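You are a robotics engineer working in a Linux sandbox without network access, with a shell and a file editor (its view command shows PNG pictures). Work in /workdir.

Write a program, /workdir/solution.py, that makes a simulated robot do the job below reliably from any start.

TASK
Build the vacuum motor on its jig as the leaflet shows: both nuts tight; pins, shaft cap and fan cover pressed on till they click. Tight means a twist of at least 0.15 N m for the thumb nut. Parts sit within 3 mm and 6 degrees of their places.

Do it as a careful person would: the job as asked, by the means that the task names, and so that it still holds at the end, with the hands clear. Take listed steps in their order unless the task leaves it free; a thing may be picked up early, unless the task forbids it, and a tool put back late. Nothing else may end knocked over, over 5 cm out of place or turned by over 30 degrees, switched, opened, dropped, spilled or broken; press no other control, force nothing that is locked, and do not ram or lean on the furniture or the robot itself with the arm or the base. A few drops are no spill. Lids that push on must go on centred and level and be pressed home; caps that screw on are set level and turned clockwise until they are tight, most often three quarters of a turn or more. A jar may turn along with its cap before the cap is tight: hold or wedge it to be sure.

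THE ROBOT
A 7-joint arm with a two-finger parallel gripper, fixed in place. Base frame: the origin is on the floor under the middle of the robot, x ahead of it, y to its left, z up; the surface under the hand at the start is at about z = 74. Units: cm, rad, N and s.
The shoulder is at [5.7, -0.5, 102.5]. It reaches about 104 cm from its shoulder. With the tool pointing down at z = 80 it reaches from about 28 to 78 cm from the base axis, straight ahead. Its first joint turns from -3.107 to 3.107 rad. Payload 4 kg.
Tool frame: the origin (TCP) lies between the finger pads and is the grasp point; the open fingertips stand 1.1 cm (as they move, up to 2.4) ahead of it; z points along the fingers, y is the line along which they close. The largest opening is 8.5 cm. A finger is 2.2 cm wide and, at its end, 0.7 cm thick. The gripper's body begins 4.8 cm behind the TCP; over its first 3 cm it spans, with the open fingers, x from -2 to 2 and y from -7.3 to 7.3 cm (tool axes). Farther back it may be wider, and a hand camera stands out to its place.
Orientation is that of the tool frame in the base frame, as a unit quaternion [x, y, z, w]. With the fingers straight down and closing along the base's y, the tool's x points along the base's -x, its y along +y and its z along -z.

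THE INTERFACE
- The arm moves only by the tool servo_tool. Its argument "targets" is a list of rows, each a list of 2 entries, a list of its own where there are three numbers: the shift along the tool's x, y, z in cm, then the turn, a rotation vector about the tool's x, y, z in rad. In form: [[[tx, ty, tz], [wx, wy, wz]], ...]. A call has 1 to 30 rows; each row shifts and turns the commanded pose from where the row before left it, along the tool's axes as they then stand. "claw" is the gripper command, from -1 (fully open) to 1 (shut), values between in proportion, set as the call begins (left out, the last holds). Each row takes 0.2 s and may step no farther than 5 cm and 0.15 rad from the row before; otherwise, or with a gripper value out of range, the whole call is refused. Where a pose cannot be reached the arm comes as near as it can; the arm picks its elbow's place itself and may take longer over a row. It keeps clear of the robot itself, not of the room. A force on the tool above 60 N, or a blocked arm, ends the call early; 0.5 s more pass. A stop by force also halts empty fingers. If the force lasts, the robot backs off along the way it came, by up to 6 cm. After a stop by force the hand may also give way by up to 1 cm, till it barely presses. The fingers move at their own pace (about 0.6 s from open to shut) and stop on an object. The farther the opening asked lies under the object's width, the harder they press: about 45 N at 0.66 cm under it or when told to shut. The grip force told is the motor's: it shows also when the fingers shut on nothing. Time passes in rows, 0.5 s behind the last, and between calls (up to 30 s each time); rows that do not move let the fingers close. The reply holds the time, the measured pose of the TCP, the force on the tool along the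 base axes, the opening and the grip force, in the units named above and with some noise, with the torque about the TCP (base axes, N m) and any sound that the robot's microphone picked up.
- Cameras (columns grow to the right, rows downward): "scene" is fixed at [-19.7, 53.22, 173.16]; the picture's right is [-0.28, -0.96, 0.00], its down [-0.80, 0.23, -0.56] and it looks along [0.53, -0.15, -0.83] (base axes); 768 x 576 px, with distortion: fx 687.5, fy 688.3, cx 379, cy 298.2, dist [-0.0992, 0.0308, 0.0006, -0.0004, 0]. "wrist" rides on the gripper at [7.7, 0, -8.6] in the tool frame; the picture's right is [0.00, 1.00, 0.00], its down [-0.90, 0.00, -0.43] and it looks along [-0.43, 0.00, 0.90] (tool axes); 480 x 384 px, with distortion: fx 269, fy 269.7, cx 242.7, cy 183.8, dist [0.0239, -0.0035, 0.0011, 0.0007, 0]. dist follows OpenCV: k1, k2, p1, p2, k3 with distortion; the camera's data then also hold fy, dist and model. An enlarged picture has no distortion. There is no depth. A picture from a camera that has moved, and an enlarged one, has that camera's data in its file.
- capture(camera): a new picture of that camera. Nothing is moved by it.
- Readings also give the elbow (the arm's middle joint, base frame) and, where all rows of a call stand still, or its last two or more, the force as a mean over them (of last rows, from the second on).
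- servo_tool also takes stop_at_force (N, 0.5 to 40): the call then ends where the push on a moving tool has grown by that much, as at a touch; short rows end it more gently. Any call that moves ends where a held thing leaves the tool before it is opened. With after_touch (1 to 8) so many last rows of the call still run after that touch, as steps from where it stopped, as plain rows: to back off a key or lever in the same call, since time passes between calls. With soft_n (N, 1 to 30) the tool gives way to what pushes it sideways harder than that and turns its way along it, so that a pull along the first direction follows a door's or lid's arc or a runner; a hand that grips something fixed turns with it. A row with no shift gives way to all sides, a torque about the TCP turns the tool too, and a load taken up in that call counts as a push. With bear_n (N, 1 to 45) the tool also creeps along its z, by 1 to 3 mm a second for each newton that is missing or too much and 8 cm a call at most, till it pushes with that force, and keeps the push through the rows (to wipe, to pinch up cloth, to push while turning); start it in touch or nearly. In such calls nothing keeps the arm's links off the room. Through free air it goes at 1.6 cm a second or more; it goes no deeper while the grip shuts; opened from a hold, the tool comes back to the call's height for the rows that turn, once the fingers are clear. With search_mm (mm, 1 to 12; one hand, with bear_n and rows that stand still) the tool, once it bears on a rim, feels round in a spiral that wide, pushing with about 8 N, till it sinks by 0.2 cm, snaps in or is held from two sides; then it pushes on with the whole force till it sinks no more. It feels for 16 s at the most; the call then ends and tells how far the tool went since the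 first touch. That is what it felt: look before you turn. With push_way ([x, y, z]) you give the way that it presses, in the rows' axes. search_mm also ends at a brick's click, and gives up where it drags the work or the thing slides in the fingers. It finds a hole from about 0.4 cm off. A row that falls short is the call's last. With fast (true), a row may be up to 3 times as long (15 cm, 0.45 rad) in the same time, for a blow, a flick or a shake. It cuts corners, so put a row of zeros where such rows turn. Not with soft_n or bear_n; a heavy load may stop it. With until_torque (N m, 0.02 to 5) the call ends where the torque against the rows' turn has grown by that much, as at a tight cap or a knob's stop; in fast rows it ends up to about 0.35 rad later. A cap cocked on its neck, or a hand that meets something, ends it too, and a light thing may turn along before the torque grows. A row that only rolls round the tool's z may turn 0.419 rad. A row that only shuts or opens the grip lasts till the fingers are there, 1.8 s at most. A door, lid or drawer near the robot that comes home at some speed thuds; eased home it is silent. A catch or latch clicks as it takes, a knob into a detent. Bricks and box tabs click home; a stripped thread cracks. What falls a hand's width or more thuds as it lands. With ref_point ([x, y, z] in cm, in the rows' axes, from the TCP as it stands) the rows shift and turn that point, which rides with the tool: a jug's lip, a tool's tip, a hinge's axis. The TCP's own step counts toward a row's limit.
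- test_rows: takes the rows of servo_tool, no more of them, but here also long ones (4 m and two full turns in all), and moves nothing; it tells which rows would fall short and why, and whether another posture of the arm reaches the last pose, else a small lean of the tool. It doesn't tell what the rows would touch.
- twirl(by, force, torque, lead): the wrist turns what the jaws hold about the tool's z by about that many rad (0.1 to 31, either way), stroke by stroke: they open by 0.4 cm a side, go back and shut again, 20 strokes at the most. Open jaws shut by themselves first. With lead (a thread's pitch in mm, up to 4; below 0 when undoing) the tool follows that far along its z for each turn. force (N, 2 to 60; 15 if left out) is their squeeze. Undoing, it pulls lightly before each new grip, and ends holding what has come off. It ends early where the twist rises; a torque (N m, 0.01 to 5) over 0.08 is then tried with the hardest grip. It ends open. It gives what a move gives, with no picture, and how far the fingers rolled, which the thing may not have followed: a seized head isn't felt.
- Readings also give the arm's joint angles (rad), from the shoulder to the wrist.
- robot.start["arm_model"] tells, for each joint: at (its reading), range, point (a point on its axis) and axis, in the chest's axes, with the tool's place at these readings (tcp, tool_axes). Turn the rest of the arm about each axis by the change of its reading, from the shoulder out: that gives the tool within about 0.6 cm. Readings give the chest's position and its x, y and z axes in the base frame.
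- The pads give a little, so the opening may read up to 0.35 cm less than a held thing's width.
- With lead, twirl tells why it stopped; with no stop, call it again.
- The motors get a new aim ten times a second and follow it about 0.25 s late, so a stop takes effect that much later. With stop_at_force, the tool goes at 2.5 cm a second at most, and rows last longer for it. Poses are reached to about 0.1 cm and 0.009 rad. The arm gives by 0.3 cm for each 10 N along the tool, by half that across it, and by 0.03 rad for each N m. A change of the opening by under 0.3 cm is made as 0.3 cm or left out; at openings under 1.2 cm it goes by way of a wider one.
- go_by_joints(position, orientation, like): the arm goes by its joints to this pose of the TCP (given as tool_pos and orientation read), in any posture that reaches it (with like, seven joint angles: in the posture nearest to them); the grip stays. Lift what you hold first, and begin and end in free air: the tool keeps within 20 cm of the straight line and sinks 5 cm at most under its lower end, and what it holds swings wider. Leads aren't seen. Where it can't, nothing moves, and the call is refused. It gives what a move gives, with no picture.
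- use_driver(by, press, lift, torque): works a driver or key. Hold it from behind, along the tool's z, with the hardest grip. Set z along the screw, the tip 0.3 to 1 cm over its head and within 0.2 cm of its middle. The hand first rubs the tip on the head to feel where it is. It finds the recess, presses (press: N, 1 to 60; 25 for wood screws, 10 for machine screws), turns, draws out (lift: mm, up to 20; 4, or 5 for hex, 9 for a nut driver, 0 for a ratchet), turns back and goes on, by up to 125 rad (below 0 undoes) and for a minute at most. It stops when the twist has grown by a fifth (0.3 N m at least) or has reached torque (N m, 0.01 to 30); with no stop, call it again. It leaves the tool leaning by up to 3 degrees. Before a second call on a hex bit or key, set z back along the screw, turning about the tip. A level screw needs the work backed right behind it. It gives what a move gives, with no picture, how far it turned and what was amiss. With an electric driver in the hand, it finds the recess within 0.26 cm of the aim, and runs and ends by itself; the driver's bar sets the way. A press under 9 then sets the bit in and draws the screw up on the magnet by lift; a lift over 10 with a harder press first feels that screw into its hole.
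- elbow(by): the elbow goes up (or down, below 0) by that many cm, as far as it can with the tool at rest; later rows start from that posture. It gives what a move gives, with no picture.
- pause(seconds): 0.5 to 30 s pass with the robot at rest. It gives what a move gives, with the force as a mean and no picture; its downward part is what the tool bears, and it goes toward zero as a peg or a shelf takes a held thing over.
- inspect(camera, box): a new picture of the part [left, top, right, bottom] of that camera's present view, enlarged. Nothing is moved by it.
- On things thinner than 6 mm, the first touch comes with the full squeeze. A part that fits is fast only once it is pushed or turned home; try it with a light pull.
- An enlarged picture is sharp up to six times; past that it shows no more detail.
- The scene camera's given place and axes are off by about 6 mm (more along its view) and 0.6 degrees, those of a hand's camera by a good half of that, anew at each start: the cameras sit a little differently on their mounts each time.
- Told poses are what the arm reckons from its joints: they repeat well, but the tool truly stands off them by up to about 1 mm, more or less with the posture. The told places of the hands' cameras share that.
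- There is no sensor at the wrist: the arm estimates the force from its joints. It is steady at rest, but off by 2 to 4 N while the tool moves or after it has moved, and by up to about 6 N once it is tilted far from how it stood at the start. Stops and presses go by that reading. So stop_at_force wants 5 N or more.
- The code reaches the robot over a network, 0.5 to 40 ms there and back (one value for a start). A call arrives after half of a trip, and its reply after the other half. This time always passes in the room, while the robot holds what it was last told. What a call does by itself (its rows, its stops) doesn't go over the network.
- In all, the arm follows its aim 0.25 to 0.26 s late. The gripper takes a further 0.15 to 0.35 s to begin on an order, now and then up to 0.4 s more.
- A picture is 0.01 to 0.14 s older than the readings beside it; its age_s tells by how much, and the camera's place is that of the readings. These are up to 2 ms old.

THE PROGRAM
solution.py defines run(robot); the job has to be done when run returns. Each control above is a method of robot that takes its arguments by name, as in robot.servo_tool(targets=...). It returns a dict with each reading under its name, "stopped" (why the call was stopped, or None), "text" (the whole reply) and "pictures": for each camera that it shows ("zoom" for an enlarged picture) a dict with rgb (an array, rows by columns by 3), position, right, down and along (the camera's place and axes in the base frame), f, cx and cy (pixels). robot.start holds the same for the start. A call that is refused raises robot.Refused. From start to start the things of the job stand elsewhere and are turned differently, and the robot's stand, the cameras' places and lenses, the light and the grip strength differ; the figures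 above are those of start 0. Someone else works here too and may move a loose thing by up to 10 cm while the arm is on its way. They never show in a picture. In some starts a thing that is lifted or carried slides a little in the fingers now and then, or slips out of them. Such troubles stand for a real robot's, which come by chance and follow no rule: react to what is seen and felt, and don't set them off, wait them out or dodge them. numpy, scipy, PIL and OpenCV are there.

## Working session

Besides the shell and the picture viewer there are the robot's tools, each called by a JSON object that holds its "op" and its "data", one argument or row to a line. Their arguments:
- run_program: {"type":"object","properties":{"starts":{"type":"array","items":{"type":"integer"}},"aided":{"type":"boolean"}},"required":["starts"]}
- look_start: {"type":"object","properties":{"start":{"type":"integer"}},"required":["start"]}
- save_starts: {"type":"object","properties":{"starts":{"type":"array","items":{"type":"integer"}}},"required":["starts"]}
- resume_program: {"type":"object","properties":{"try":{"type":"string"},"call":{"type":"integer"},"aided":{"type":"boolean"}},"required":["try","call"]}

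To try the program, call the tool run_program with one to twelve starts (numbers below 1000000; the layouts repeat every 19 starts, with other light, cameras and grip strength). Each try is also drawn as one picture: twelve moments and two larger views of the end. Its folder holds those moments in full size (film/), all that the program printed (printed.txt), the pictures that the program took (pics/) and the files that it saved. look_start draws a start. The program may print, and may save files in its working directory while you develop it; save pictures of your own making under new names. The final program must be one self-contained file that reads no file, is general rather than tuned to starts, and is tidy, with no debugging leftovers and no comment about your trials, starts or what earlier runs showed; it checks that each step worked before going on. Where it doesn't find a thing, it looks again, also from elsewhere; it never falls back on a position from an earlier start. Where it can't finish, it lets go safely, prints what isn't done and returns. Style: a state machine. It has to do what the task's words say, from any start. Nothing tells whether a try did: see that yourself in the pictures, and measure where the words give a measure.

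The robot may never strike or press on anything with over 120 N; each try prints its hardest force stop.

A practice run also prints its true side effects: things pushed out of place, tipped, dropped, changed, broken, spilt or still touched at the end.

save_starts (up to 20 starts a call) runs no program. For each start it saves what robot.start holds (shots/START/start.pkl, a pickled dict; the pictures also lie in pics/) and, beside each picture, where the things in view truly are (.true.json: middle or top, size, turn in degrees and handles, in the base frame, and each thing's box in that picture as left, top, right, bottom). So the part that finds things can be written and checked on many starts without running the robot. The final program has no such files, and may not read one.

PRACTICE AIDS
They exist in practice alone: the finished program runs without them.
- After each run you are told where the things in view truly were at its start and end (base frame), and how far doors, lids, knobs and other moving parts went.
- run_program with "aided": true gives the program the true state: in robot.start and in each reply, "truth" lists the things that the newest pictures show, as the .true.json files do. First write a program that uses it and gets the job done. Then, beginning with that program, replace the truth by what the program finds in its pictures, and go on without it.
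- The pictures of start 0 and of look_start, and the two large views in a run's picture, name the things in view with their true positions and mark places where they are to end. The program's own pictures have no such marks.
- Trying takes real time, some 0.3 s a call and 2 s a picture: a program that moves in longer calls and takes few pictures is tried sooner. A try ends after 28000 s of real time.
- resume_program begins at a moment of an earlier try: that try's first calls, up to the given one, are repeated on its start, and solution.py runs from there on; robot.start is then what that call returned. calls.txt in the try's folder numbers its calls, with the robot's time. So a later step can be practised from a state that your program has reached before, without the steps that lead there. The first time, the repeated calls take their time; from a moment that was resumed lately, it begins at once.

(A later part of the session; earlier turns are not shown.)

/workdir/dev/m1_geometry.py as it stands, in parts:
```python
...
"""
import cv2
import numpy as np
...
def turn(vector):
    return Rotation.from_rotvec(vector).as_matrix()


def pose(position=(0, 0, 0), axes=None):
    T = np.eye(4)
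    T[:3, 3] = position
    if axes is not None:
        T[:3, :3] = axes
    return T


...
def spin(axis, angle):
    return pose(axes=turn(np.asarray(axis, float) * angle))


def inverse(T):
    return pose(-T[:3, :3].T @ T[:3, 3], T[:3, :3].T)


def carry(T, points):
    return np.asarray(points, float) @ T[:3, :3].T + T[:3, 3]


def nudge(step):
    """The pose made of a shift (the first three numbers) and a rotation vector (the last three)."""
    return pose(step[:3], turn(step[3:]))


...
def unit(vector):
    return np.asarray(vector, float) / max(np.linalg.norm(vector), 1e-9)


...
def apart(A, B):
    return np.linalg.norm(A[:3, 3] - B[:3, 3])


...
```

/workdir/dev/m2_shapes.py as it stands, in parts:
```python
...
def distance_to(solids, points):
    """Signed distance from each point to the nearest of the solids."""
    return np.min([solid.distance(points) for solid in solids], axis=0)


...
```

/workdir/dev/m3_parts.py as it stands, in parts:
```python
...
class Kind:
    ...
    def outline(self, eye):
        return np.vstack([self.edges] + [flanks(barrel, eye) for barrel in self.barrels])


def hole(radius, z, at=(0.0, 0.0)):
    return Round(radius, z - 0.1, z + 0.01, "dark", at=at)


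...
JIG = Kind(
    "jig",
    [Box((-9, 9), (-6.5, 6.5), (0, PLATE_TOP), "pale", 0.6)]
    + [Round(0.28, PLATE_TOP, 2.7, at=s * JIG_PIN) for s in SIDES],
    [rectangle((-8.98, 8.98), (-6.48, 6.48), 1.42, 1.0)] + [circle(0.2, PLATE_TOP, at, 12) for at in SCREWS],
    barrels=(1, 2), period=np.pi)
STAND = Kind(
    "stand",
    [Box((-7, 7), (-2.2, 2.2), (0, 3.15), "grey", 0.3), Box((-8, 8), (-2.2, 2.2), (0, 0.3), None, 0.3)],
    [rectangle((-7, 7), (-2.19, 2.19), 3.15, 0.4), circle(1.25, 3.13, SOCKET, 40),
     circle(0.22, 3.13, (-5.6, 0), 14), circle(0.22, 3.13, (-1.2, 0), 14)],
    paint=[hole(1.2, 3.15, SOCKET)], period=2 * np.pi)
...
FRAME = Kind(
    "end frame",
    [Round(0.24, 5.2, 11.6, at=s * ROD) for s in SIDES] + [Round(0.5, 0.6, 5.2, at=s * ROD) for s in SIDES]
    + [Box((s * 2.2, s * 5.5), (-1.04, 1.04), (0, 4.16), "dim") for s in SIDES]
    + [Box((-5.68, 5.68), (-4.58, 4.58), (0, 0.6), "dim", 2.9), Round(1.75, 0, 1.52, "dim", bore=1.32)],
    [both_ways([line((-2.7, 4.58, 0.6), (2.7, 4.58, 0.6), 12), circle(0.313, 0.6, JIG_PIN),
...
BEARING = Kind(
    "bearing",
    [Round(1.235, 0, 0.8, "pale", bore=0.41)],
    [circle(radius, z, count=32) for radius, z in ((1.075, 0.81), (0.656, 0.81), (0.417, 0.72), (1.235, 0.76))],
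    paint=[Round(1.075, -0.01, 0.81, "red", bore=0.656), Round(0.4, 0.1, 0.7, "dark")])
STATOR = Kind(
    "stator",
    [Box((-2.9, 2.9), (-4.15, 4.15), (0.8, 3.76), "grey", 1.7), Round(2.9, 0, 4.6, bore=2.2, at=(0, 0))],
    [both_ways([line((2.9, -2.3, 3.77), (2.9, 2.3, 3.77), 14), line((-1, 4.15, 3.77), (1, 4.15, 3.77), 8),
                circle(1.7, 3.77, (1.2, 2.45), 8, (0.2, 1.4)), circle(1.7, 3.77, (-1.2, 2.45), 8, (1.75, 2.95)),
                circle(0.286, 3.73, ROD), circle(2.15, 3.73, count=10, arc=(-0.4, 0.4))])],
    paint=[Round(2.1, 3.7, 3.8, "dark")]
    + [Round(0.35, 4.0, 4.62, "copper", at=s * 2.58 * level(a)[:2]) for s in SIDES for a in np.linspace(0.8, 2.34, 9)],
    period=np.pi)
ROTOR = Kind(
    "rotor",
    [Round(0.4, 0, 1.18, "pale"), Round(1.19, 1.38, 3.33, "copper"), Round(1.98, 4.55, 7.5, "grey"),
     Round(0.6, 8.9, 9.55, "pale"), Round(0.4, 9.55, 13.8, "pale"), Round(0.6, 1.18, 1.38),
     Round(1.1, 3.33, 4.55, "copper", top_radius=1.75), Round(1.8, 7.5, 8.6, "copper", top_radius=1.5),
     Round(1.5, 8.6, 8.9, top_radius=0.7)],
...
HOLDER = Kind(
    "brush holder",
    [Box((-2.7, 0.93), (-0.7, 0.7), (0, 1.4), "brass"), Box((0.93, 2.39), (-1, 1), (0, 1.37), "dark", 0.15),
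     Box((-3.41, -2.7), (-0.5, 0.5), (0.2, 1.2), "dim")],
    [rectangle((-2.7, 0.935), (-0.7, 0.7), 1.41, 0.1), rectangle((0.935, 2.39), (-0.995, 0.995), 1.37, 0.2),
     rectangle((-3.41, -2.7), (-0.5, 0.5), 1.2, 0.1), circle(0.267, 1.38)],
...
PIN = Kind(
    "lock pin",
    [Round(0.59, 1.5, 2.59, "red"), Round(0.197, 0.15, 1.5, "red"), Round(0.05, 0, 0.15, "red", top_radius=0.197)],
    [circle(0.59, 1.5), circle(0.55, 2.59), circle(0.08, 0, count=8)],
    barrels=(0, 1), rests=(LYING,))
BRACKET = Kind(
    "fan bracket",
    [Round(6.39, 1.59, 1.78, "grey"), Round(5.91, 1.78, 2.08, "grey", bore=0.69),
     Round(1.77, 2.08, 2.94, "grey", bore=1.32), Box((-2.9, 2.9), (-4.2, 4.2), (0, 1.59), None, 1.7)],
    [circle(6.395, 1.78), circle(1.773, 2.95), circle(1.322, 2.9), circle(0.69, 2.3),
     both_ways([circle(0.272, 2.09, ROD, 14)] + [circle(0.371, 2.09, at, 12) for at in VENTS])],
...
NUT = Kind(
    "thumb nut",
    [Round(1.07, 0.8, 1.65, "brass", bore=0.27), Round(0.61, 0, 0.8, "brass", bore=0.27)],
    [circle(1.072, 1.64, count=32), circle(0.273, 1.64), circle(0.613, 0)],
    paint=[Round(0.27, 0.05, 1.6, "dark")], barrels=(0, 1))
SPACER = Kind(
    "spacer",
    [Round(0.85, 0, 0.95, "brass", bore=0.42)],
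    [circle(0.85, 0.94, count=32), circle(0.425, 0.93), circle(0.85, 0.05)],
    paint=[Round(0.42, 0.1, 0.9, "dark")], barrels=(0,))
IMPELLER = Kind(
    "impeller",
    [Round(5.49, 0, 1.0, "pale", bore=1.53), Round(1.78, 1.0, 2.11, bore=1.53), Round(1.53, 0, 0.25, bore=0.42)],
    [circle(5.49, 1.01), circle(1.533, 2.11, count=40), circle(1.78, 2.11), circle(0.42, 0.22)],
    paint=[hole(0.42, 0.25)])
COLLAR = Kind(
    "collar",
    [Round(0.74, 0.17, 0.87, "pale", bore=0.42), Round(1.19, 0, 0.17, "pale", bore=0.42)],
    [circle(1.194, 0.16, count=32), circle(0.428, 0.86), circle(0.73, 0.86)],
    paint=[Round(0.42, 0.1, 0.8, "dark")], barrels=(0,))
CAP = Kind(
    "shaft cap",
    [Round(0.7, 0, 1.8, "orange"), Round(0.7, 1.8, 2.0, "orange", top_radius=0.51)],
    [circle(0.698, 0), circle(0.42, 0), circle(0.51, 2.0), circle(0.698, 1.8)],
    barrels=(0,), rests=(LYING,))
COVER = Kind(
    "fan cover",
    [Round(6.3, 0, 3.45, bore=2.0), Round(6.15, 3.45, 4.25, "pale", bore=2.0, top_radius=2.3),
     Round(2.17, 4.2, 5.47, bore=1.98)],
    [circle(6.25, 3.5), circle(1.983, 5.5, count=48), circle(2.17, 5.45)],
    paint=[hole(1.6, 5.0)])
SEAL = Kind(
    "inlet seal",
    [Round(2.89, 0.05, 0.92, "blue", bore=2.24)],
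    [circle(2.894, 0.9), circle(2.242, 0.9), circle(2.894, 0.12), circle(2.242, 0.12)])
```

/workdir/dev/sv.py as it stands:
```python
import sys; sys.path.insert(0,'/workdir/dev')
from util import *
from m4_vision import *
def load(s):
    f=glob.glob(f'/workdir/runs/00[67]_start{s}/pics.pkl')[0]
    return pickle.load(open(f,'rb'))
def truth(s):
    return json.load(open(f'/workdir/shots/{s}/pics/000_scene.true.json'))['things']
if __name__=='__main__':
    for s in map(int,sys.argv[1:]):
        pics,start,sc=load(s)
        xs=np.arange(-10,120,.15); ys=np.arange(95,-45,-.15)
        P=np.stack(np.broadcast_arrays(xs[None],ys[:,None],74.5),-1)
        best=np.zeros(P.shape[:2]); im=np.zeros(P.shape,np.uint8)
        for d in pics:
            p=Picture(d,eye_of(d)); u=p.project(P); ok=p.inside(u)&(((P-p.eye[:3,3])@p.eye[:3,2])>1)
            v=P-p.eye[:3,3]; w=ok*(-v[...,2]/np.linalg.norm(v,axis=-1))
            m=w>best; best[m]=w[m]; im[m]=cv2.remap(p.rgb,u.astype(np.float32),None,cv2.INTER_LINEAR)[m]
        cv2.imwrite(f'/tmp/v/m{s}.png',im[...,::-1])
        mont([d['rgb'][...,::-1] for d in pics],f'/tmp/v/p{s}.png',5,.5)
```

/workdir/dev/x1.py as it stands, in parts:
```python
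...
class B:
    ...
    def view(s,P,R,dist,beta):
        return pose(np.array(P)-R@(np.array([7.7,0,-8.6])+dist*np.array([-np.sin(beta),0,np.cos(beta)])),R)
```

View /tmp/v/m16.png

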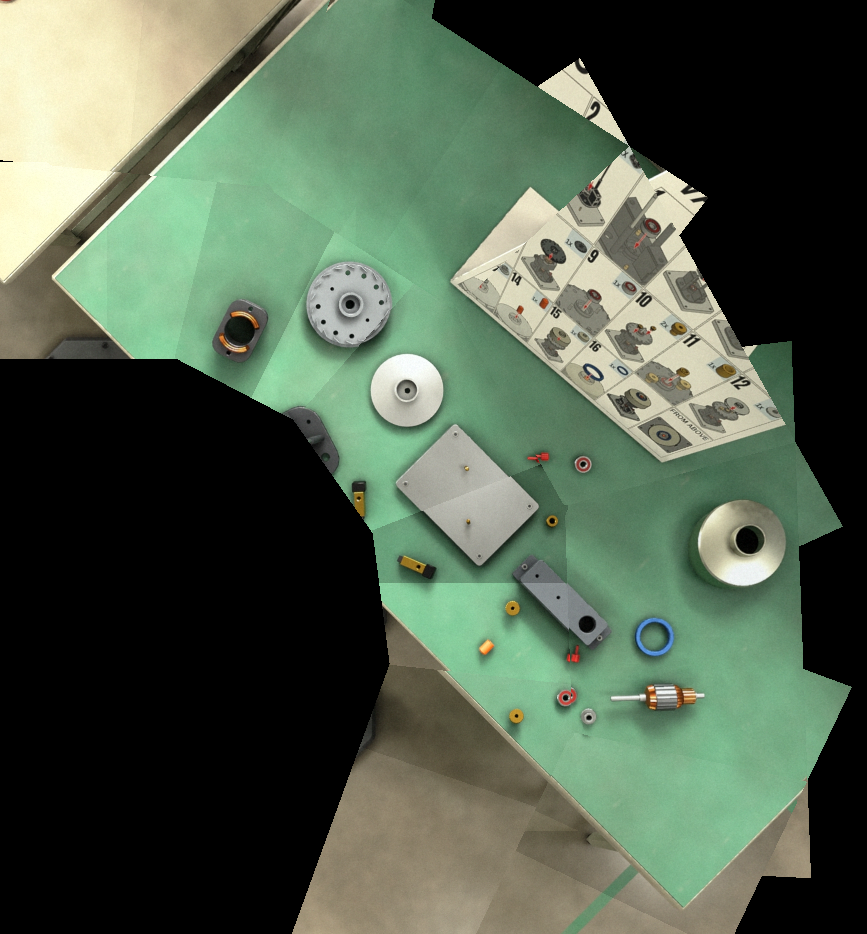

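View /tmp/v/p3.png

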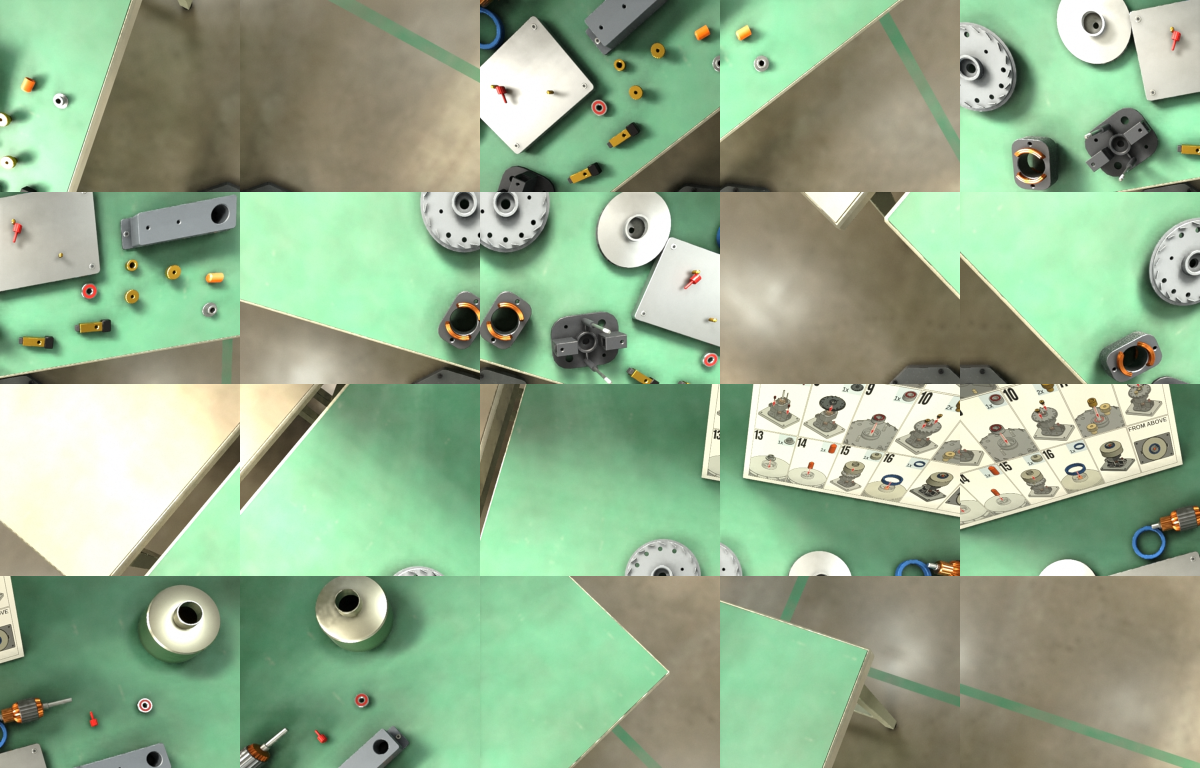

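```bash
cd /workdir/dev; cp m4_vision.py old_vision.py; sed -i 's/from m4_vision import/from old_vision import/' meas.py
python3 - <<'E'
import re
s=open('m3_parts.py').read()
s=s.replace('''def hole(radius, z''','''class Thing:
    """One thing of a kind, where it was last seen or put."""

    def __init__(self, kind, place):
        self.kind, self.pose = kind, place

    @property
    def middle(self):
        return carry(self.pose, self.kind.middle)

    @property
    def skin(self):
        return carry(self.pose, self.kind.skin)

    def distance(self, points):
        return distance_to(self.kind.solids, carry(inverse(self.pose), points))


def hole(radius, z''')
open('m3_parts.py','w').write(s)
E
cat > m4_vision.py <<'E'
from m3_parts import *


# ---------------------------------------------------------------- pictures and how a shape is fitted to them

def ramp(value, low, high):
    return np.clip((value - low) / (high - low), 0.0, 1.0)


def eye_of(data):
    axes = Rotation.from_matrix(np.column_stack([data["right"], data["down"], data["along"]])).as_matrix()
    return pose(data["position"], axes)


class Picture:
    """An undistorted picture with the pose of its camera (x right, y down, z along the view).

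    hand is the gripper as it stood at that moment, for it may hide things.
    """

    def __init__(self, data, eye, hand=None):
        self.rgb, self.f = data["rgb"], data["f"]
        self.centre = np.array([data["cx"], data["cy"]])
        self.size = np.array(self.rgb.shape[1::-1])
        self.eye, self.hand = eye, hand
        self.tone = cv2.GaussianBlur(np.log(self.rgb.astype(np.float32) + 25), (0, 0), 0.8)
        self.grains = {}

    def project(self, points):
        seen = (points - self.eye[:3, 3]) @ self.eye[:3, :3]
        return self.centre + self.f * seen[..., :2] / np.maximum(seen[..., 2:], 0.5)

    def inside(self, pixels, margin=2):
        return np.all((pixels >= margin) & (pixels <= self.size - 1 - margin), axis=-1)

    def scale(self, point):
        """Pixels to the cm at that point."""
        return self.f / max((point - self.eye[:3, 3]) @ self.eye[:3, 2], 0.5)

    def read(self, layer, pixels):
        """The layer's values at the pixels; zero outside the picture."""
        index = np.rint(pixels).astype(np.int32)
        values = layer[np.clip(index[..., 1], 0, self.size[1] - 1), np.clip(index[..., 0], 0, self.size[0] - 1)]
        return values * self.inside(pixels, 0)

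    def normals(self, points, directions):
        along = self.project(points + 0.01 * directions) - self.project(points)
        along /= np.maximum(np.linalg.norm(along, axis=-1, keepdims=True), 1e-9)
        return along[..., ::-1] * [1, -1]

    def grain(self, blur):
        """Edges as complex numbers: the size tells how clear one is, the angle is twice that of its normal."""
        blur = 1.5 ** round(np.log(max(blur, 0.7)) / np.log(1.5))
        if blur not in self.grains:
            tone = cv2.GaussianBlur(self.tone, (0, 0), blur)
            slope = (cv2.Sobel(tone, -1, 1, 0) + 1j * cv2.Sobel(tone, -1, 0, 1)) * (np.hypot(blur, 1.0) / 8)
            field = (slope ** 2).sum(2)
            self.grains[blur] = (field / (np.abs(field) + 0.09 ** 2)).astype(np.complex64)
        return self.grains[blur]

    def agreement(self, pixels, normals, blur):
        """How well edges with these normals lie at the pixels, from -1 to 1."""
        return (self.read(self.grain(blur), pixels) * (normals[..., 0] - 1j * normals[..., 1]) ** 2).real

    @cached_property
    def colours(self):
        """How much each pixel is of each named colour, from 0 to 1."""
        red, green, blue = np.moveaxis(np.log(cv2.GaussianBlur(self.rgb.astype(np.float32), (0, 0), 0.8) + 10), 2, 0)
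        warm, cold, light = red - green, blue - green, np.maximum(np.maximum(red, green), blue)
        shades = {"mat": ramp(-warm, 0.14, 0.28) * ramp(-cold, 0.0, 0.1),
                  "red": ramp(warm, 0.25, 0.5) * ramp(warm + 2 * cold, -0.2, 0.2),
                  "blue": ramp(cold, 0.15, 0.35) * ramp(-warm, 0.15, 0.35),
                  "dark": ramp(np.percentile(light, 70) - light, 0.5, 1.1)}
        shades["warm"] = ramp(warm - cold, 0.25, 0.6) * (1 - shades["red"])
        shades["dim"] = 1 - np.max([shades[name] for name in ("mat", "red", "blue", "warm")], axis=0)
        shades["pale"] = shades["dim"] * (1 - shades["dark"])
        shades["hole"] = np.maximum(shades["mat"], shades["dark"])
        return shades

    def edge_offsets(self, pixels, normals, reach):
        """How far along each normal the likeliest edge lies within reach (pixels), and how clear it is (0 to 1)."""
        count = int(np.ceil(reach)) + 2
        steps = np.arange(-count, count + 1.0)
        spots = pixels[:, None] + steps[:, None] * normals[:, None]
        side = normals[:, None, ::-1] * [1, -1]
        profile = sum(cv2.remap(self.tone, (spots + k * side).astype(np.float32), None, cv2.INTER_LINEAR,
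                                borderMode=cv2.BORDER_REPLICATE) for k in (-1.5, 0.0, 1.5)) / 3
        slope = np.linalg.norm(profile[:, 2:] - profile[:, :-2], axis=2) / 2
        before, here, after = slope[:, :-2], slope[:, 1:-1], slope[:, 2:]
        clear = np.where((here >= before) & (here > after), here ** 2 / (here ** 2 + 0.045 ** 2), 0.0)
        best = np.argmax(clear * here ** 0.3 * np.exp(-(steps[2:-2] / reach) ** 2), axis=1)
        pick = np.arange(len(pixels)), best
        fine = 0.5 * (before[pick] - after[pick]) / np.minimum(before[pick] - 2 * here[pick] + after[pick], -1e-9)
        return steps[2:-2][best] + np.clip(fine, -0.5, 0.5), clear[pick]


def in_sight(points, eye, things):
    """Which points none of the things hides from eye."""
    way = eye - points
    length = np.linalg.norm(way, axis=1)[:, None]
    rays = points[:, None] + (np.minimum(0.12 * 1.14 ** np.arange(38), length) / length)[..., None] * way[:, None]
    hidden = np.zeros(rays.shape[:2], bool)
    for thing in things:
        near = np.linalg.norm(rays - thing.middle, axis=2) < thing.kind.radius
        if near.any():
            hidden[near] |= thing.distance(rays[near]) < -0.035
    return ~hidden.any(1)


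def shown_edges(thing, picture, others=()):
    """The edge samples of the thing, in its own frame, that the picture should show."""
    eye = picture.eye[:3, 3]
    edges = thing.kind.outline(carry(inverse(thing.pose), eye))
    edges = edges[picture.inside(picture.project(carry(thing.pose, edges[:, :3])), 3)]
    screens = [thing] + [other for other in list(others) + [picture.hand] if other not in (None, thing)]
    return edges[in_sight(carry(thing.pose, edges[:, :3]), eye, screens)]


def misfits(picture, place, edges, reach):
    """For edge samples at that place: the points, how far the picture's edges lie off them (cm), how that changes
    as a point moves, and how clear the edges are. reach is in cm."""
    points = carry(place, edges[:, :3])
    pixels, normals = picture.project(points), picture.normals(points, edges[:, 3:] @ place[:3, :3].T)
    scale = picture.scale(points.mean(0))
    offsets, clear = picture.edge_offsets(pixels, normals, np.clip(reach * scale, 1.5, 30))
    depth = (points - picture.eye[:3, 3]) @ picture.eye[:3, 2]
    slopes = np.column_stack([picture.f * normals, -((pixels - picture.centre) * normals).sum(1)])
    slopes = slopes @ picture.eye[:3, :3].T / (depth[:, None] * scale)
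    return points, offsets / scale, slopes, clear * picture.inside(pixels)


def trust(picture, point, offsets, clear, reach):
    """Weights for misfits, which fall off as they grow beyond what reach allows."""
    return clear / (1 + (offsets / max(reach / 2.5, 0.7 / picture.scale(point))) ** 2) ** 2


def seek(thing, views, spread, about):
    """The step, drawn within the spread, that lays the thing's edges best on those of the pictures."""
    dice, best, width = np.random.default_rng(0), np.zeros(6), np.array(spread, float)
    size = max(np.max(width[:3]), np.max(width[3:]) * thing.kind.radius * 0.6)
    while size > 0.08:
        steps = np.vstack([best, best + dice.normal(size=(700, 6)) * width])
        scores = -0.006 * ((steps / spread) ** 2).sum(1)
        turns = turn(steps[:, 3:])
        for picture, edges in views:
            edges = edges[::1 + len(edges) // 120]
            points = carry(thing.pose, edges[:, :3])
            moved = np.einsum("kij,nj->kni", turns, carry(inverse(about), points)) + steps[:, None, :3]
            normals = picture.normals(points, edges[:, 3:] @ thing.pose[:3, :3].T)
            blur = min(0.2 * size, 0.15 * thing.kind.radius) * picture.scale(thing.middle)
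            scores += picture.agreement(picture.project(carry(about, moved)), normals, blur).mean(1) / len(views)
        best, width, size = steps[np.argmax(scores)], width * 0.45, size * 0.45
    return best


def fit(thing, pictures, spread, others=(), about=None):
    """Fits the thing to the pictures. Gives its pose and the share of its edges that the pictures bear out.

    spread tells how far it may be off: shifts along and turns round the axes of the pose about, which is the
    thing's middle with the base's axes unless it is given.
    """
    spread = np.maximum(spread, 1e-4)
    about = pose(thing.middle) if about is None else about

    def views_at(place):
        views = [(picture, shown_edges(Thing(thing.kind, place), picture, screens)) for picture in pictures]
        return [view for view in views if len(view[1]) >= 12]

    def place_of(step):
        return about @ nudge(step) @ inverse(about) @ thing.pose

    screens = [other for other in others if other is not thing]
    views = views_at(thing.pose)
    if not views:
        return thing.pose, 0.0
    step = seek(thing, views, spread, about)
    views = views_at(place_of(step))
    for reach in (0.2, 0.15, 0.12, 0.09, 0.07, 0.06):
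        matrix, pull = np.diag(spread ** -2.0), -step / spread ** 2
        for picture, edges in views:
            points, offsets, slopes, clear = misfits(picture, place_of(step), edges, reach)
            slopes = slopes @ about[:3, :3]
            rows = np.hstack([slopes, np.cross(carry(inverse(about), points) - step[:3], slopes)])
            noise = 0.05 + 1.0 / picture.scale(thing.middle)
            weighted = rows.T * trust(picture, thing.middle, offsets, clear, reach) / noise ** 2
            matrix, pull = matrix + weighted @ rows, pull + weighted @ offsets
        step = step + np.linalg.solve(matrix, pull)
    return place_of(step), support(place_of(step), views)


def support(place, views):
    """The share of the edges in the views that lie on clear edges of the pictures."""
    shares = []
    for picture, edges in views:
        points = carry(place, edges[:, :3])
        normals = picture.normals(points, edges[:, 3:] @ place[:3, :3].T)
        shares.append(picture.agreement(picture.project(points), normals, 0.025 * picture.scale(points.mean(0))))
    return float(np.concatenate(shares).mean()) if shares else 0.0
E
sed -i 's/^import cv2$/from functools import cached_property, lru_cache\n\nimport cv2/' m1_geometry.py
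sed -i 's/"copper"/"warm"/g; s/"brass"/"warm"/g; s/"orange"/"warm"/g; s/"grey"/"dim"/g' m3_parts.py
cat > m5_finder.py <<'E'
from m4_vision import *


# ---------------------------------------------------------------- finding things

class Likeness:
    """What a thing looks like from above in one of its rests: spots of each colour, spots beside it, and edges."""

    def __init__(self, kind, rest):
        self.kind, self.rest = kind, rest
        self.cell = np.clip(kind.radius / 22, 0.07, 0.3)
        span = np.arange(-kind.radius - 1, kind.radius + 1, self.cell)
        heights = np.arange(carry(rest, kind.skin)[:, 2].max() + 0.005, 0, -0.07)
        grid = np.stack(np.meshgrid(span, span, heights, indexing="ij"), -1)
        own = carry(inverse(rest), grid)
        shapes = kind.paint + kind.solids
        within = np.stack([shape.distance(own) <= 0.03 for shape in shapes], -1)
        covered, first = within.any((2, 3)), within.any(3).argmax(2)
        rows, columns = np.indices(first.shape)
        tops = grid[rows, columns, first]
        names = np.array([shape.colour or "" for shape in shapes])[within[rows, columns, first].argmax(2)]
        self.spots = {}
        for name in sorted(set(names[covered]) - {""}):
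            depth = ndimage.distance_transform_edt(covered & (names == name))
            if depth.max() * self.cell >= 0.2:
                self.spots[name] = thinned(tops[depth >= min(0.6 * depth.max(), 0.5 / self.cell)], 20)
        gap, nearest = ndimage.distance_transform_edt(~covered, return_indices=True)
        beside = np.dstack([tops[..., :2], tops[nearest[0], nearest[1], 2] * 0.7])
        self.beside = thinned(beside[np.abs(gap * self.cell - 0.6) < self.cell], 24)
        eye = np.array([0.01, 0.0, 500.0])
        edges = kind.outline(carry(inverse(rest), eye))
        edges = thinned(edges[in_sight(carry(rest, edges[:, :3]), eye, [Thing(kind, rest)])], 60)
        self.edges = np.hstack([carry(rest, edges[:, :3]), edges[:, 3:] @ rest[:3, :3].T])
        self.edges = self.edges[np.abs(self.edges[:, 5]) < 0.7]
        self.pace = np.clip(kind.radius / 9, 0.2, 0.7)
        period = kind.period if abs(rest[2, 2]) > 0.99 else 2 * np.pi
        self.yaws = np.linspace(0, period, 1 + int(period * min(kind.radius / self.pace / 1.6, 5)))[:-1 if period else 1]

    def colouring(self, picture, places, beside=True):
        """How well the picture's colours suit the thing at each of the places (poses of the floor under it)."""
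        def share(name, spots):
            points = np.einsum("kij,nj->kni", places[:, :3, :3], spots) + places[:, None, :3, 3]
            return picture.read(picture.colours[name], picture.project(points)).mean(1)

        shares = [share(name, spots) + 0.05 for name, spots in self.spots.items()]
        return np.prod(shares, axis=0) ** (1 / len(shares)) * (ramp(share("mat", self.beside), 0.1, 0.6) if beside else 1)

    def scan(self, picture, floor, area, beside):
        """The likeliest places in one picture, with their scores. area is the corners (x, y) of where to look."""
        xs, ys = (np.arange(low, high, self.pace) for low, high in zip(*area))
        grid = np.stack(np.meshgrid(xs, ys, [floor]), -1).reshape(-1, 3)
        grid = grid[picture.inside(picture.project(grid + Z * self.edges[:, 2].mean()), 6)]
        for name, spots in self.spots.items():
            grid = grid[self.has_near(picture, name, grid, spots)]
        if not len(grid):
            return []
        best = []
        for yaw in self.yaws:
            places = np.tile(spin(Z, yaw), (len(grid), 1, 1))
            places[:, :3, 3] = grid
            scores = self.colouring(picture, places, beside)
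            places, scores = places[scores > 0.25], scores[scores > 0.25]
            if len(places):
                points = carry(spin(Z, yaw), self.edges[:, :3]) + places[:, None, :3, 3]
                normals = picture.normals(points[len(points) // 2], carry(spin(Z, yaw), self.edges[:, 3:]))
                blur = 0.5 * self.pace * picture.scale(grid.mean(0))
                scores = scores * picture.agreement(picture.project(points), normals, blur).mean(1)
                best += [(scores[k], places[k]) for k in np.argsort(-scores)[:25] if scores[k] > 0.06]
        return best

    def has_near(self, picture, name, grid, spots):
        """Whether that colour shows near enough to each grid point for the thing to be there."""
        size = 2 * int(np.linalg.norm(spots[:, :2], axis=1).min() * picture.scale(grid.mean(0)) + 2) + 1 if len(grid) else 1
        layer = cv2.dilate(picture.colours[name].astype(np.float32), np.ones((min(size, 201),) * 2, np.uint8))
        return picture.read(layer, picture.project(grid + Z * spots[:, 2].mean())) > 0.3


def thinned(rows, count):
    return rows[np.unique(np.linspace(0, len(rows) - 1, count).astype(int))] if len(rows) else rows


@lru_cache(None)
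def likeness_of(kind, index):
    return Likeness(kind, kind.rests[index])


def sightings(kind, pictures, floor, area, others=(), rests=(0,), beside=True, most=6):
    """Where the pictures seem to show a thing of that kind, best first, as pairs of a score and a thing."""
    guesses = [(score, place, likeness_of(kind, index)) for index in rests for picture in pictures
               for score, place in likeness_of(kind, index).scan(picture, floor, area, beside)]
    tried, found = [], []
    for _, place, likeness in sorted(guesses, key=lambda guess: -guess[0]):
        thing = Thing(kind, place @ likeness.rest)
        if len(tried) == most:
            break
        if any(apart(place, old) < 0.5 * kind.radius and same is likeness for old, same in tried):
            continue
        if any(np.mean(other.distance(thing.skin) < 0) > 0.2 for other in others):
            continue
        tried.append((place, likeness))
        shots = best_shots(thing, pictures)
        yaw = 0.15 * (len(likeness.yaws) > 1)
        thing.pose, borne = fit(thing, shots, (0.4, 0.4, 0.03, 0, 0, yaw), others)
        under = (thing.pose @ inverse(likeness.rest))[None]
        found.append((borne * max(likeness.colouring(shot, under, beside)[0] for shot in shots), thing))
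    return sorted(found, key=lambda pair: -pair[0])


def best_shots(thing, pictures):
    """The one or two pictures that show the most of the thing, and from most nearly above."""
    def merit(picture):
        way = picture.eye[:3, 3] - thing.middle
        return picture.inside(picture.project(thing.skin)).mean() + 0.3 * unit(way)[2]

    ranked = sorted(pictures, key=merit, reverse=True)
    return [picture for picture in ranked[:2] if merit(picture) > merit(ranked[0]) - 0.15]
E
cat > tf.py <<'E'
import sys,time; sys.path.insert(0,'/workdir/dev')
from sv import load,truth
from m5_finder import *
NAMES={FRAME:'end frame',STATOR:'wound stator',ROTOR:'wound rotor',BRACKET:'fan bracket',SPACER:'shaft spacer',IMPELLER:'fan impeller',COLLAR:'flanged collar',SEAL:'inlet seal',BEARING:'motor bearing',HOLDER:'brush holder',CAP:'shaft cap',COVER:'fan cover',PIN:'lock pin',NUT:'thumb nut'}
if __name__=='__main__':
  for s in map(int,sys.argv[1:]):
    pics,start,sc=load(s); P=[Picture(d,eye_of(d)) for d in pics]; tr=truth(s); known=[]
    print('start',s)
    for kind,n in [(JIG,1),(STAND,1),(BRACKET,1),(IMPELLER,1),(COVER,1),(FRAME,1),(STATOR,1),(ROTOR,1),(SEAL,1),(HOLDER,2),(BEARING,2),(NUT,2),(SPACER,1),(COLLAR,1),(CAP,1),(PIN,2)]:
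        t=time.time(); F=sightings(kind,P,74.0,((-5,-40),(115,90)),known)
        tt=[np.array(x['centre']) for x in tr if x['name']==NAMES.get(kind)]
        print('  %-12s %.1fs'%(kind.name,time.time()-t),' | '.join('%.2f %s'%(sc,'(%.0f,%.0f)'%tuple(th.middle[:2]) if not tt or min(np.linalg.norm(th.middle-c) for c in tt)>1 else 'OK%.2f'%min(np.linalg.norm(th.middle-c) for c in tt)) for sc,th in F[:n+2]))
        known+=[th for sc,th in F[:n] if sc>.15]
E
python3 tf.py 0 3
```

```text
start 0
  jig          3.4s 0.49 (46,36) | 0.15 (61,61) | 0.13 (81,39)
  stand        4.9s 0.51 (61,19) | 0.15 (67,12) | 0.11 (17,53)
  fan bracket  1.1s 0.45 OK0.45 | 0.16 (25,44) | 0.11 (81,12)
  impeller     0.4s 0.58 OK0.56 | 0.21 (25,43) | 0.13 (14,57)
  fan cover    0.3s 0.88 OK0.66 | 0.16 (14,56) | 0.14 (26,45)
  end frame    3.1s 0.74 OK0.53 | 0.05 (41,58) | 0.05 (58,64)
  stator       0.8s 0.43 OK0.38 | 0.06 (13,59) | 0.06 (15,56)
  rotor        1.1s 0.31 OK0.60 | 0.04 (56,4) | 0.03 (45,46)
  inlet seal   0.2s 0.75 OK0.42
  brush holder 1.9s 0.56 OK0.48 | 0.04 (58,5) | 0.04 (56,5) | 0.03 (10,57)
  bearing      0.7s 0.75 OK0.53 | 0.74 OK0.55 | 0.03 (55,48)
  thumb nut    0.9s 0.59 (50,12) | 0.40 (36,49) | 0.39 (36,49) | 0.37 (35,49)
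  spacer       0.7s 0.91 OK0.40
  collar       1.3s 0.55 OK0.61 | 0.54 OK0.62 | 0.14 (16,53)
  shaft cap    2.4s 0.62 OK0.43 | 0.61 OK0.46 | 0.38 (50,11)
  lock pin     2.0s 0.52 OK0.65 | 0.40 OK0.34 | 0.34 (68,7) | 0.30 (67,7)
start 3
  jig          3.5s 0.82 (60,35) | 0.21 (64,75) | 0.10 (56,31)
  stand        6.4s 0.88 (74,19) | 0.18 (81,20) | 0.13 (102,27)
  fan bracket  1.6s 0.58 OK0.39 | 0.13 (41,37) | 0.07 (31,46)
  impeller     0.4s 0.80 OK0.53 | 0.23 (41,37) | 0.13 (31,46)
  fan cover    0.4s 0.78 OK0.62 | 0.17 (32,46) | 0.10 (39,58)
  end frame    3.5s 0.67 OK0.34 | 0.07 (34,58) | 0.05 (51,13)
  stator       1.2s 0.71 OK0.34 | 0.08 (28,46) | 0.07 (70,41)
  rotor        1.6s 0.35 OK0.41 | 0.07 (73,39) | 0.02 (56,71)
  inlet seal   0.2s 0.88 OK0.38
  brush holder 2.8s 0.76 OK0.32 | 0.72 OK0.44 | 0.24 (73,41) | 0.10 (73,39)
  bearing      0.5s 0.91 OK0.40 | 0.91 OK0.37 | 0.05 (79,27)
  thumb nut    0.8s 0.86 (69,15) | 0.83 (62,18) | 0.41 (66,21) | 0.41 (66,21)
  spacer       0.9s 0.85 OK0.43 | 0.12 (68,15) | 0.07 (72,8)
  collar       1.5s 0.57 OK0.48 | 0.07 (69,14) | 0.06 (62,17)
  shaft cap    3.5s 0.60 OK0.44 | 0.49 (62,18) | 0.46 (69,15)
  lock pin     1.9s 0.61 OK0.43 | 0.60 OK0.43 | 0.33 OK0.66 | 0.25 (78,26)
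```

```bash
cd /workdir/dev; python3 - <<'E'
import pickle,numpy as np
for s in (0,3,16):
    st=pickle.load(open(f'/workdir/shots/{s}/start.pkl','rb'))
    if s==0: print(st.keys()); print(st['arm_model'])
    print(st['tool_pos'],st['joint angles'],st['chest position'],st['chest axes'],st['elbow'])
    am=st['arm_model']; print([j['point'] for j in am['joints']] if 'joints' in am else None)
E
cat ../runs/007_start16/calls.txt | head -8; cat ../runs/004_start0/printed.txt | head -c 2500
```

```text
dict_keys(['stopped', 'text', 'time', 'tool_pos', 'orientation', 'wrist_force', 'wrist_torque', 'opening', 'grip_force', 'joint angles', 'elbow', 'chest position', 'chest axes', 'pictures', 'arm_model'])
{'at': [-0.55257, 0.39724, -1.08088, 1.57115, 0.35465, 1.38701, 2.57995], 'range': [[-3.05433, 3.05433], [-2.19911, 2.19911], [-3.05433, 3.05433], [0.03491, 2.53073], [-3.05433, 3.05433], [-2.04204, 2.04204], [-3.05433, 3.05433]], 'point': [[6.0, 0.0, -12.84], [5.72, -0.46, 0.0], [12.31, -5.27, 19.4], [18.95, -9.02, 39.02], [36.02, 2.42, 35.44], [44.83, 7.98, 33.5], [44.83, 8.0, 16.76]], 'axis': [[0.0, 0.0, 1.0], [0.5249, 0.8512, 0.0], [-0.3293, 0.2031, -0.9221], [-0.4456, 0.8276, 0.3414], [-0.8324, -0.5234, 0.1823], [-0.5323, 0.8466, -0.0001], [-0.0004, -0.0001, 1.0]], 'slides': [False, False, False, False, False, False, False], 'tcp': [44.83, 8.0, 2.55], 'tool_axes': [[-1.0, 0.0004, -0.0004], [0.0004, 1.0, 0.0001], [0.0004, 0.0001, -1.0]]}
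[44.81, 8.0, 105.04] [-0.553, 0.398, -1.08, 1.571, 0.354, 1.388, 2.58] [-0.01, -0.0, 102.48] [[1.0, 0.0, 0.0], [0.0, 1.0, 0.0], [0.0, 0.0, 1.0]] [19.01, -9.0, 141.49]
None
[38.81, 21.67, 108.38] [0.091, 0.25, -0.639, 1.501, 0.15, 1.438, 2.409] [0.01, -0.0, 102.48] [[1.0, 0.0, 0.0], [0.0, 1.0, 0.0], [0.0, 0.0, 1.0]] [16.1, 0.3, 143.31]
None
[44.83, 10.32, 104.46] [-0.593, 0.742, -1.616, 1.569, 0.74, 1.6, 2.129] [0.01, -0.01, 102.48] [[1.0, 0.0002, 0.0], [-0.0002, 1.0, 0.0], [0.0, 0.0, 1.0]] [28.5, -16.61, 134.0]
None
1 0.9 s servo_tool
2 7.7 s go_by_joints
3 8.6 s servo_tool
4 8.6 s inspect
5 8.7 s inspect
6 10.7 s servo_tool
7 10.8 s inspect
8 10.8 s inspect
time: 8.3
tool_pos: [44.99, -0.0, 100.02]
orientation: [1.0, 0.002, 0.0, 0.001]
wrist_force: [0.8, 0.1, 0.2]
wrist_torque: [-0.06, 0.19, -0.05]
opening: 8.52
grip_force: 0.1
joint angles: [-0.206, 0.257, -0.26, 1.726, 0.073, 1.169, -0.07]
elbow: [16.19, -2.68, 143.21]
chest position: [-0.01, -0.0, 102.48]
chest axes: [[1.0, 0.0, 0.0], [0.0, 1.0, 0.0], [0.0, 0.0, 1.0]]
1 [0, 0, 0] {} t 9.1 [44.98, -0.05, 100.03] [1.0, 0.001, 0.0, 0.001] [1.3, -0.1, 0.3] 8.52 0.0 None
1 [0, 0, 0] {} t 9.8 [44.98, -0.04, 100.02] [1.0, 0.002, 0.0, 0.001] [1.2, -0.1, 0.3] 8.52 0.1 None
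1 [0.03, 0, 0] {} t 10.5 [44.98, -0.04, 100.02] [1.0, 0.002, 0.0, 0.001] [1.4, 0.1, 0.3] 8.52 0.1 None
1 [0.03, 0, 0] {} t 11.3 [45.1, 0.03, 100.01] [1.0, 0.002, 0.0, 0.001] [-0.3, -0.3, -2.3] 8.52 0.2 None
1 [0.03, 0, 0] {} t 12.0 [45.1, 0.02, 100.01] [1.0, 0.001, 0.0, 0.001] [-0.4, -0.3, -2.3] 8.52 0.0 None
1 [0.03, 0, 0] {} t 12.7 [45.1, 0.02, 100.01] [1.0, 0.001, 0.0, 0.001] [-0.3, -0.3, -2.3] 8.52 0.1 None
1 [-0.03, 0, 0] {} t 13.5 [45.1, 0.02, 100.01] [1.0, 0.001, 0.0, 0.001] [-0.4, -0.2, -2.3] 8.52 0.0 None
1 [-0.03, 0, 0] {} t 14.2 [45.1, 0.02, 100.01] [1.0, 0.001, 0.0, 0.001] [-0.4, -0.3, -2.3] 8.52 0.0 None
1 [-0.03, 0, 0] {} t 14.9 [45.1, 0.02, 100.01] [1.0, 0.002, 0.0, 0.001] [-0.3, -0.3, -2.2] 8.52 0.1 None
1 [-0.03, 0, 0] {} t 15.7 [45.02, -0.0, 100.02] [1.0, 0.001, 0.0, 0.001] [0.9, 0.3, -0.9] 8.52 0.1 None
2 [2, 0, 0] {} t 16.6 [49.05, 0.0, 99.99] [1.0, 0.002, -0.002, 0.001] [0.1, -0.7, -1.2] 8.52 0.0 None
1 [0, 0, 0] {} t 17.4 [49.01, -0.03, 100.02] [1.0, 0.002, 0.0, 0.001] [0.1, -0.2, -0.5] 8.52 0.1 None
2 [-2, 0, 0] {} t 18.3 [45.01, -0.01, 99.97] [1.0, 0.001, 0.001, 0.001] [1.0, 1.0, -0.1] 8.52 0.0 None
1 [0, 0, 0] {} t 19.0 [45.01, -0.02, 99.98] [1.0, 0.001, 0.0, 0.001] [1.3, 1.0, -0.3] 8.52 0.0 None
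1 [0, 0.05, 0] {} t 19.8 [45.01, -0.02, 99.97] [1.0, 0.001, 0.0, 0.001] [1.4, 1.0, -0.1] 8.52 0.0 None
1 [0, 0.05, 0] {} t 20.5 [44.98, -0.13, 99.97] [1.0, 0.001, 0.0, 0.001] [0.4, 1.1, -0.6] 8.52 0.1 None
1 [0, 0.05, 0] {} t 21.2 [44.98, -0.12, 99.98] [1.0, 0.002, 0.0, 0.001] [0.5, 1.2, -0.6] 8.52 0.1 None
1 [0, 0, 0] {} t 22.0 [44.98, -0.12, 99.97] [1.0, 0.002, 0.0, 0.001] [0.5, 1.1, -0.6] 8.52 0.1 None
1 [0, 0, 0] {} t 22.7 [44.99, -0.12, 99.97] [1.0, 0.002, 0.001, -0.003] [-0.2, 1.4, -1.3] 8.52 0.0 None
1 [0, 0, 0] {} t 23.4 [44.98, -0.13, 99.98] [1.0, 0.002, 0.001, -0.003] [-0.3, 1.4, -1.1] 8.52 0.0 None
1 [0, 0, 0] {} t 24.2 [44.98, -0.13, 99.97] [1.0, 0.001, 0.001, -0.003]
```

```bash
cd /workdir/dev; python3 - <<'E'
from sv import *
np.set_printoptions(suppress=True,precision=4,linewidth=160)
from scipy.optimize import least_squares
out=[]
for s in range(0,19,2):
    pics,start,sc=load(s)
    T=np.array([p['tool'] for p in pics]); Ey=np.array([eye_of(p) for p in pics])
    def res(x):
        M=pose(x[:3],turn(x[3:6])@np.array([[0,1,0],[-0.9021,0,-0.4316],[-0.4316,0,0.9021]]).T)
        return np.concatenate([np.r_[(t@M)[:3,3]+x[6:9]-e[:3,3],10*Rotation.from_matrix(e[:3,:3]@(t@M)[:3,:3].T).as_rotvec()-10*x[9:12]] for t,e in zip(T,Ey)])
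    r=least_squares(res,np.r_[7.7,0,-8.6,np.zeros(9)]); out.append(r.x); print(s,r.x,r.fun.reshape(-1,6).std(0))
print(np.mean(out,0))
E
```

```text
0 [ 7.7054  0.0051 -8.6754  0.0009  0.0019 -0.0012  0.0321  0.0328 -0.0548  0.0005 -0.0007 -0.0008] [0.023  0.0214 0.0143 0.0051 0.0091 0.0065]
2 [ 7.6314 -0.0063 -8.5298 -0.0002  0.0021  0.0005  0.0414  0.0186 -0.0265 -0.0016  0.0002  0.0016] [0.0204 0.0176 0.0158 0.0096 0.006  0.0061]
4 [ 7.6882  0.0045 -8.6606  0.0008  0.0015 -0.0019  0.0275 -0.0276 -0.0327  0.0002 -0.0009 -0.0031] [0.0206 0.0285 0.0157 0.0085 0.0091 0.0057]
6 [ 7.6808 -0.007  -8.6042 -0.0002  0.001  -0.0009  0.0162 -0.0338  0.0028 -0.0005 -0.0015  0.0009] [0.0316 0.0167 0.0165 0.0086 0.008  0.0093]
8 [ 7.6516 -0.0168 -8.605   0.      0.002   0.0006 -0.0097 -0.0107  0.0376  0.0005 -0.0007 -0.002 ] [0.0115 0.0218 0.018  0.0044 0.0075 0.0096]
10 [ 7.6854 -0.004  -8.6185  0.0006  0.0012 -0.0006 -0.0345  0.015   0.0049  0.0002  0.0006 -0.0011] [0.0183 0.0168 0.0155 0.0068 0.0078 0.007 ]
12 [ 7.7004 -0.0095 -8.6473 -0.0001  0.0012  0.0013  0.025  -0.0458 -0.0291 -0.0001  0.0001  0.0021] [0.0183 0.0182 0.0155 0.009  0.0052 0.0059]
14 [ 7.6504 -0.004  -8.5772 -0.0001  0.0017 -0.0006 -0.0167 -0.0224  0.049   0.0013  0.0006 -0.0026] [0.0166 0.0131 0.0155 0.0059 0.0097 0.0057]
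16 [ 7.5512 -0.0044 -8.3692  0.0003  0.0022  0.0005  0.0155  0.0447  0.0448 -0.0022 -0.0003  0.0003] [0.0122 0.0139 0.0162 0.0076 0.0045 0.0063]
18 [ 7.6807 -0.0149 -8.6337  0.0001  0.0012 -0.0009 -0.0261  0.0001 -0.0019 -0.0012  0.0001 -0.0011] [0.0114 0.0191 0.0096 0.0046 0.0076 0.0088]
[ 7.6625 -0.0057 -8.5921  0.0002  0.0016 -0.0003  0.0071 -0.0029 -0.0006 -0.0003 -0.0002 -0.0006]
```

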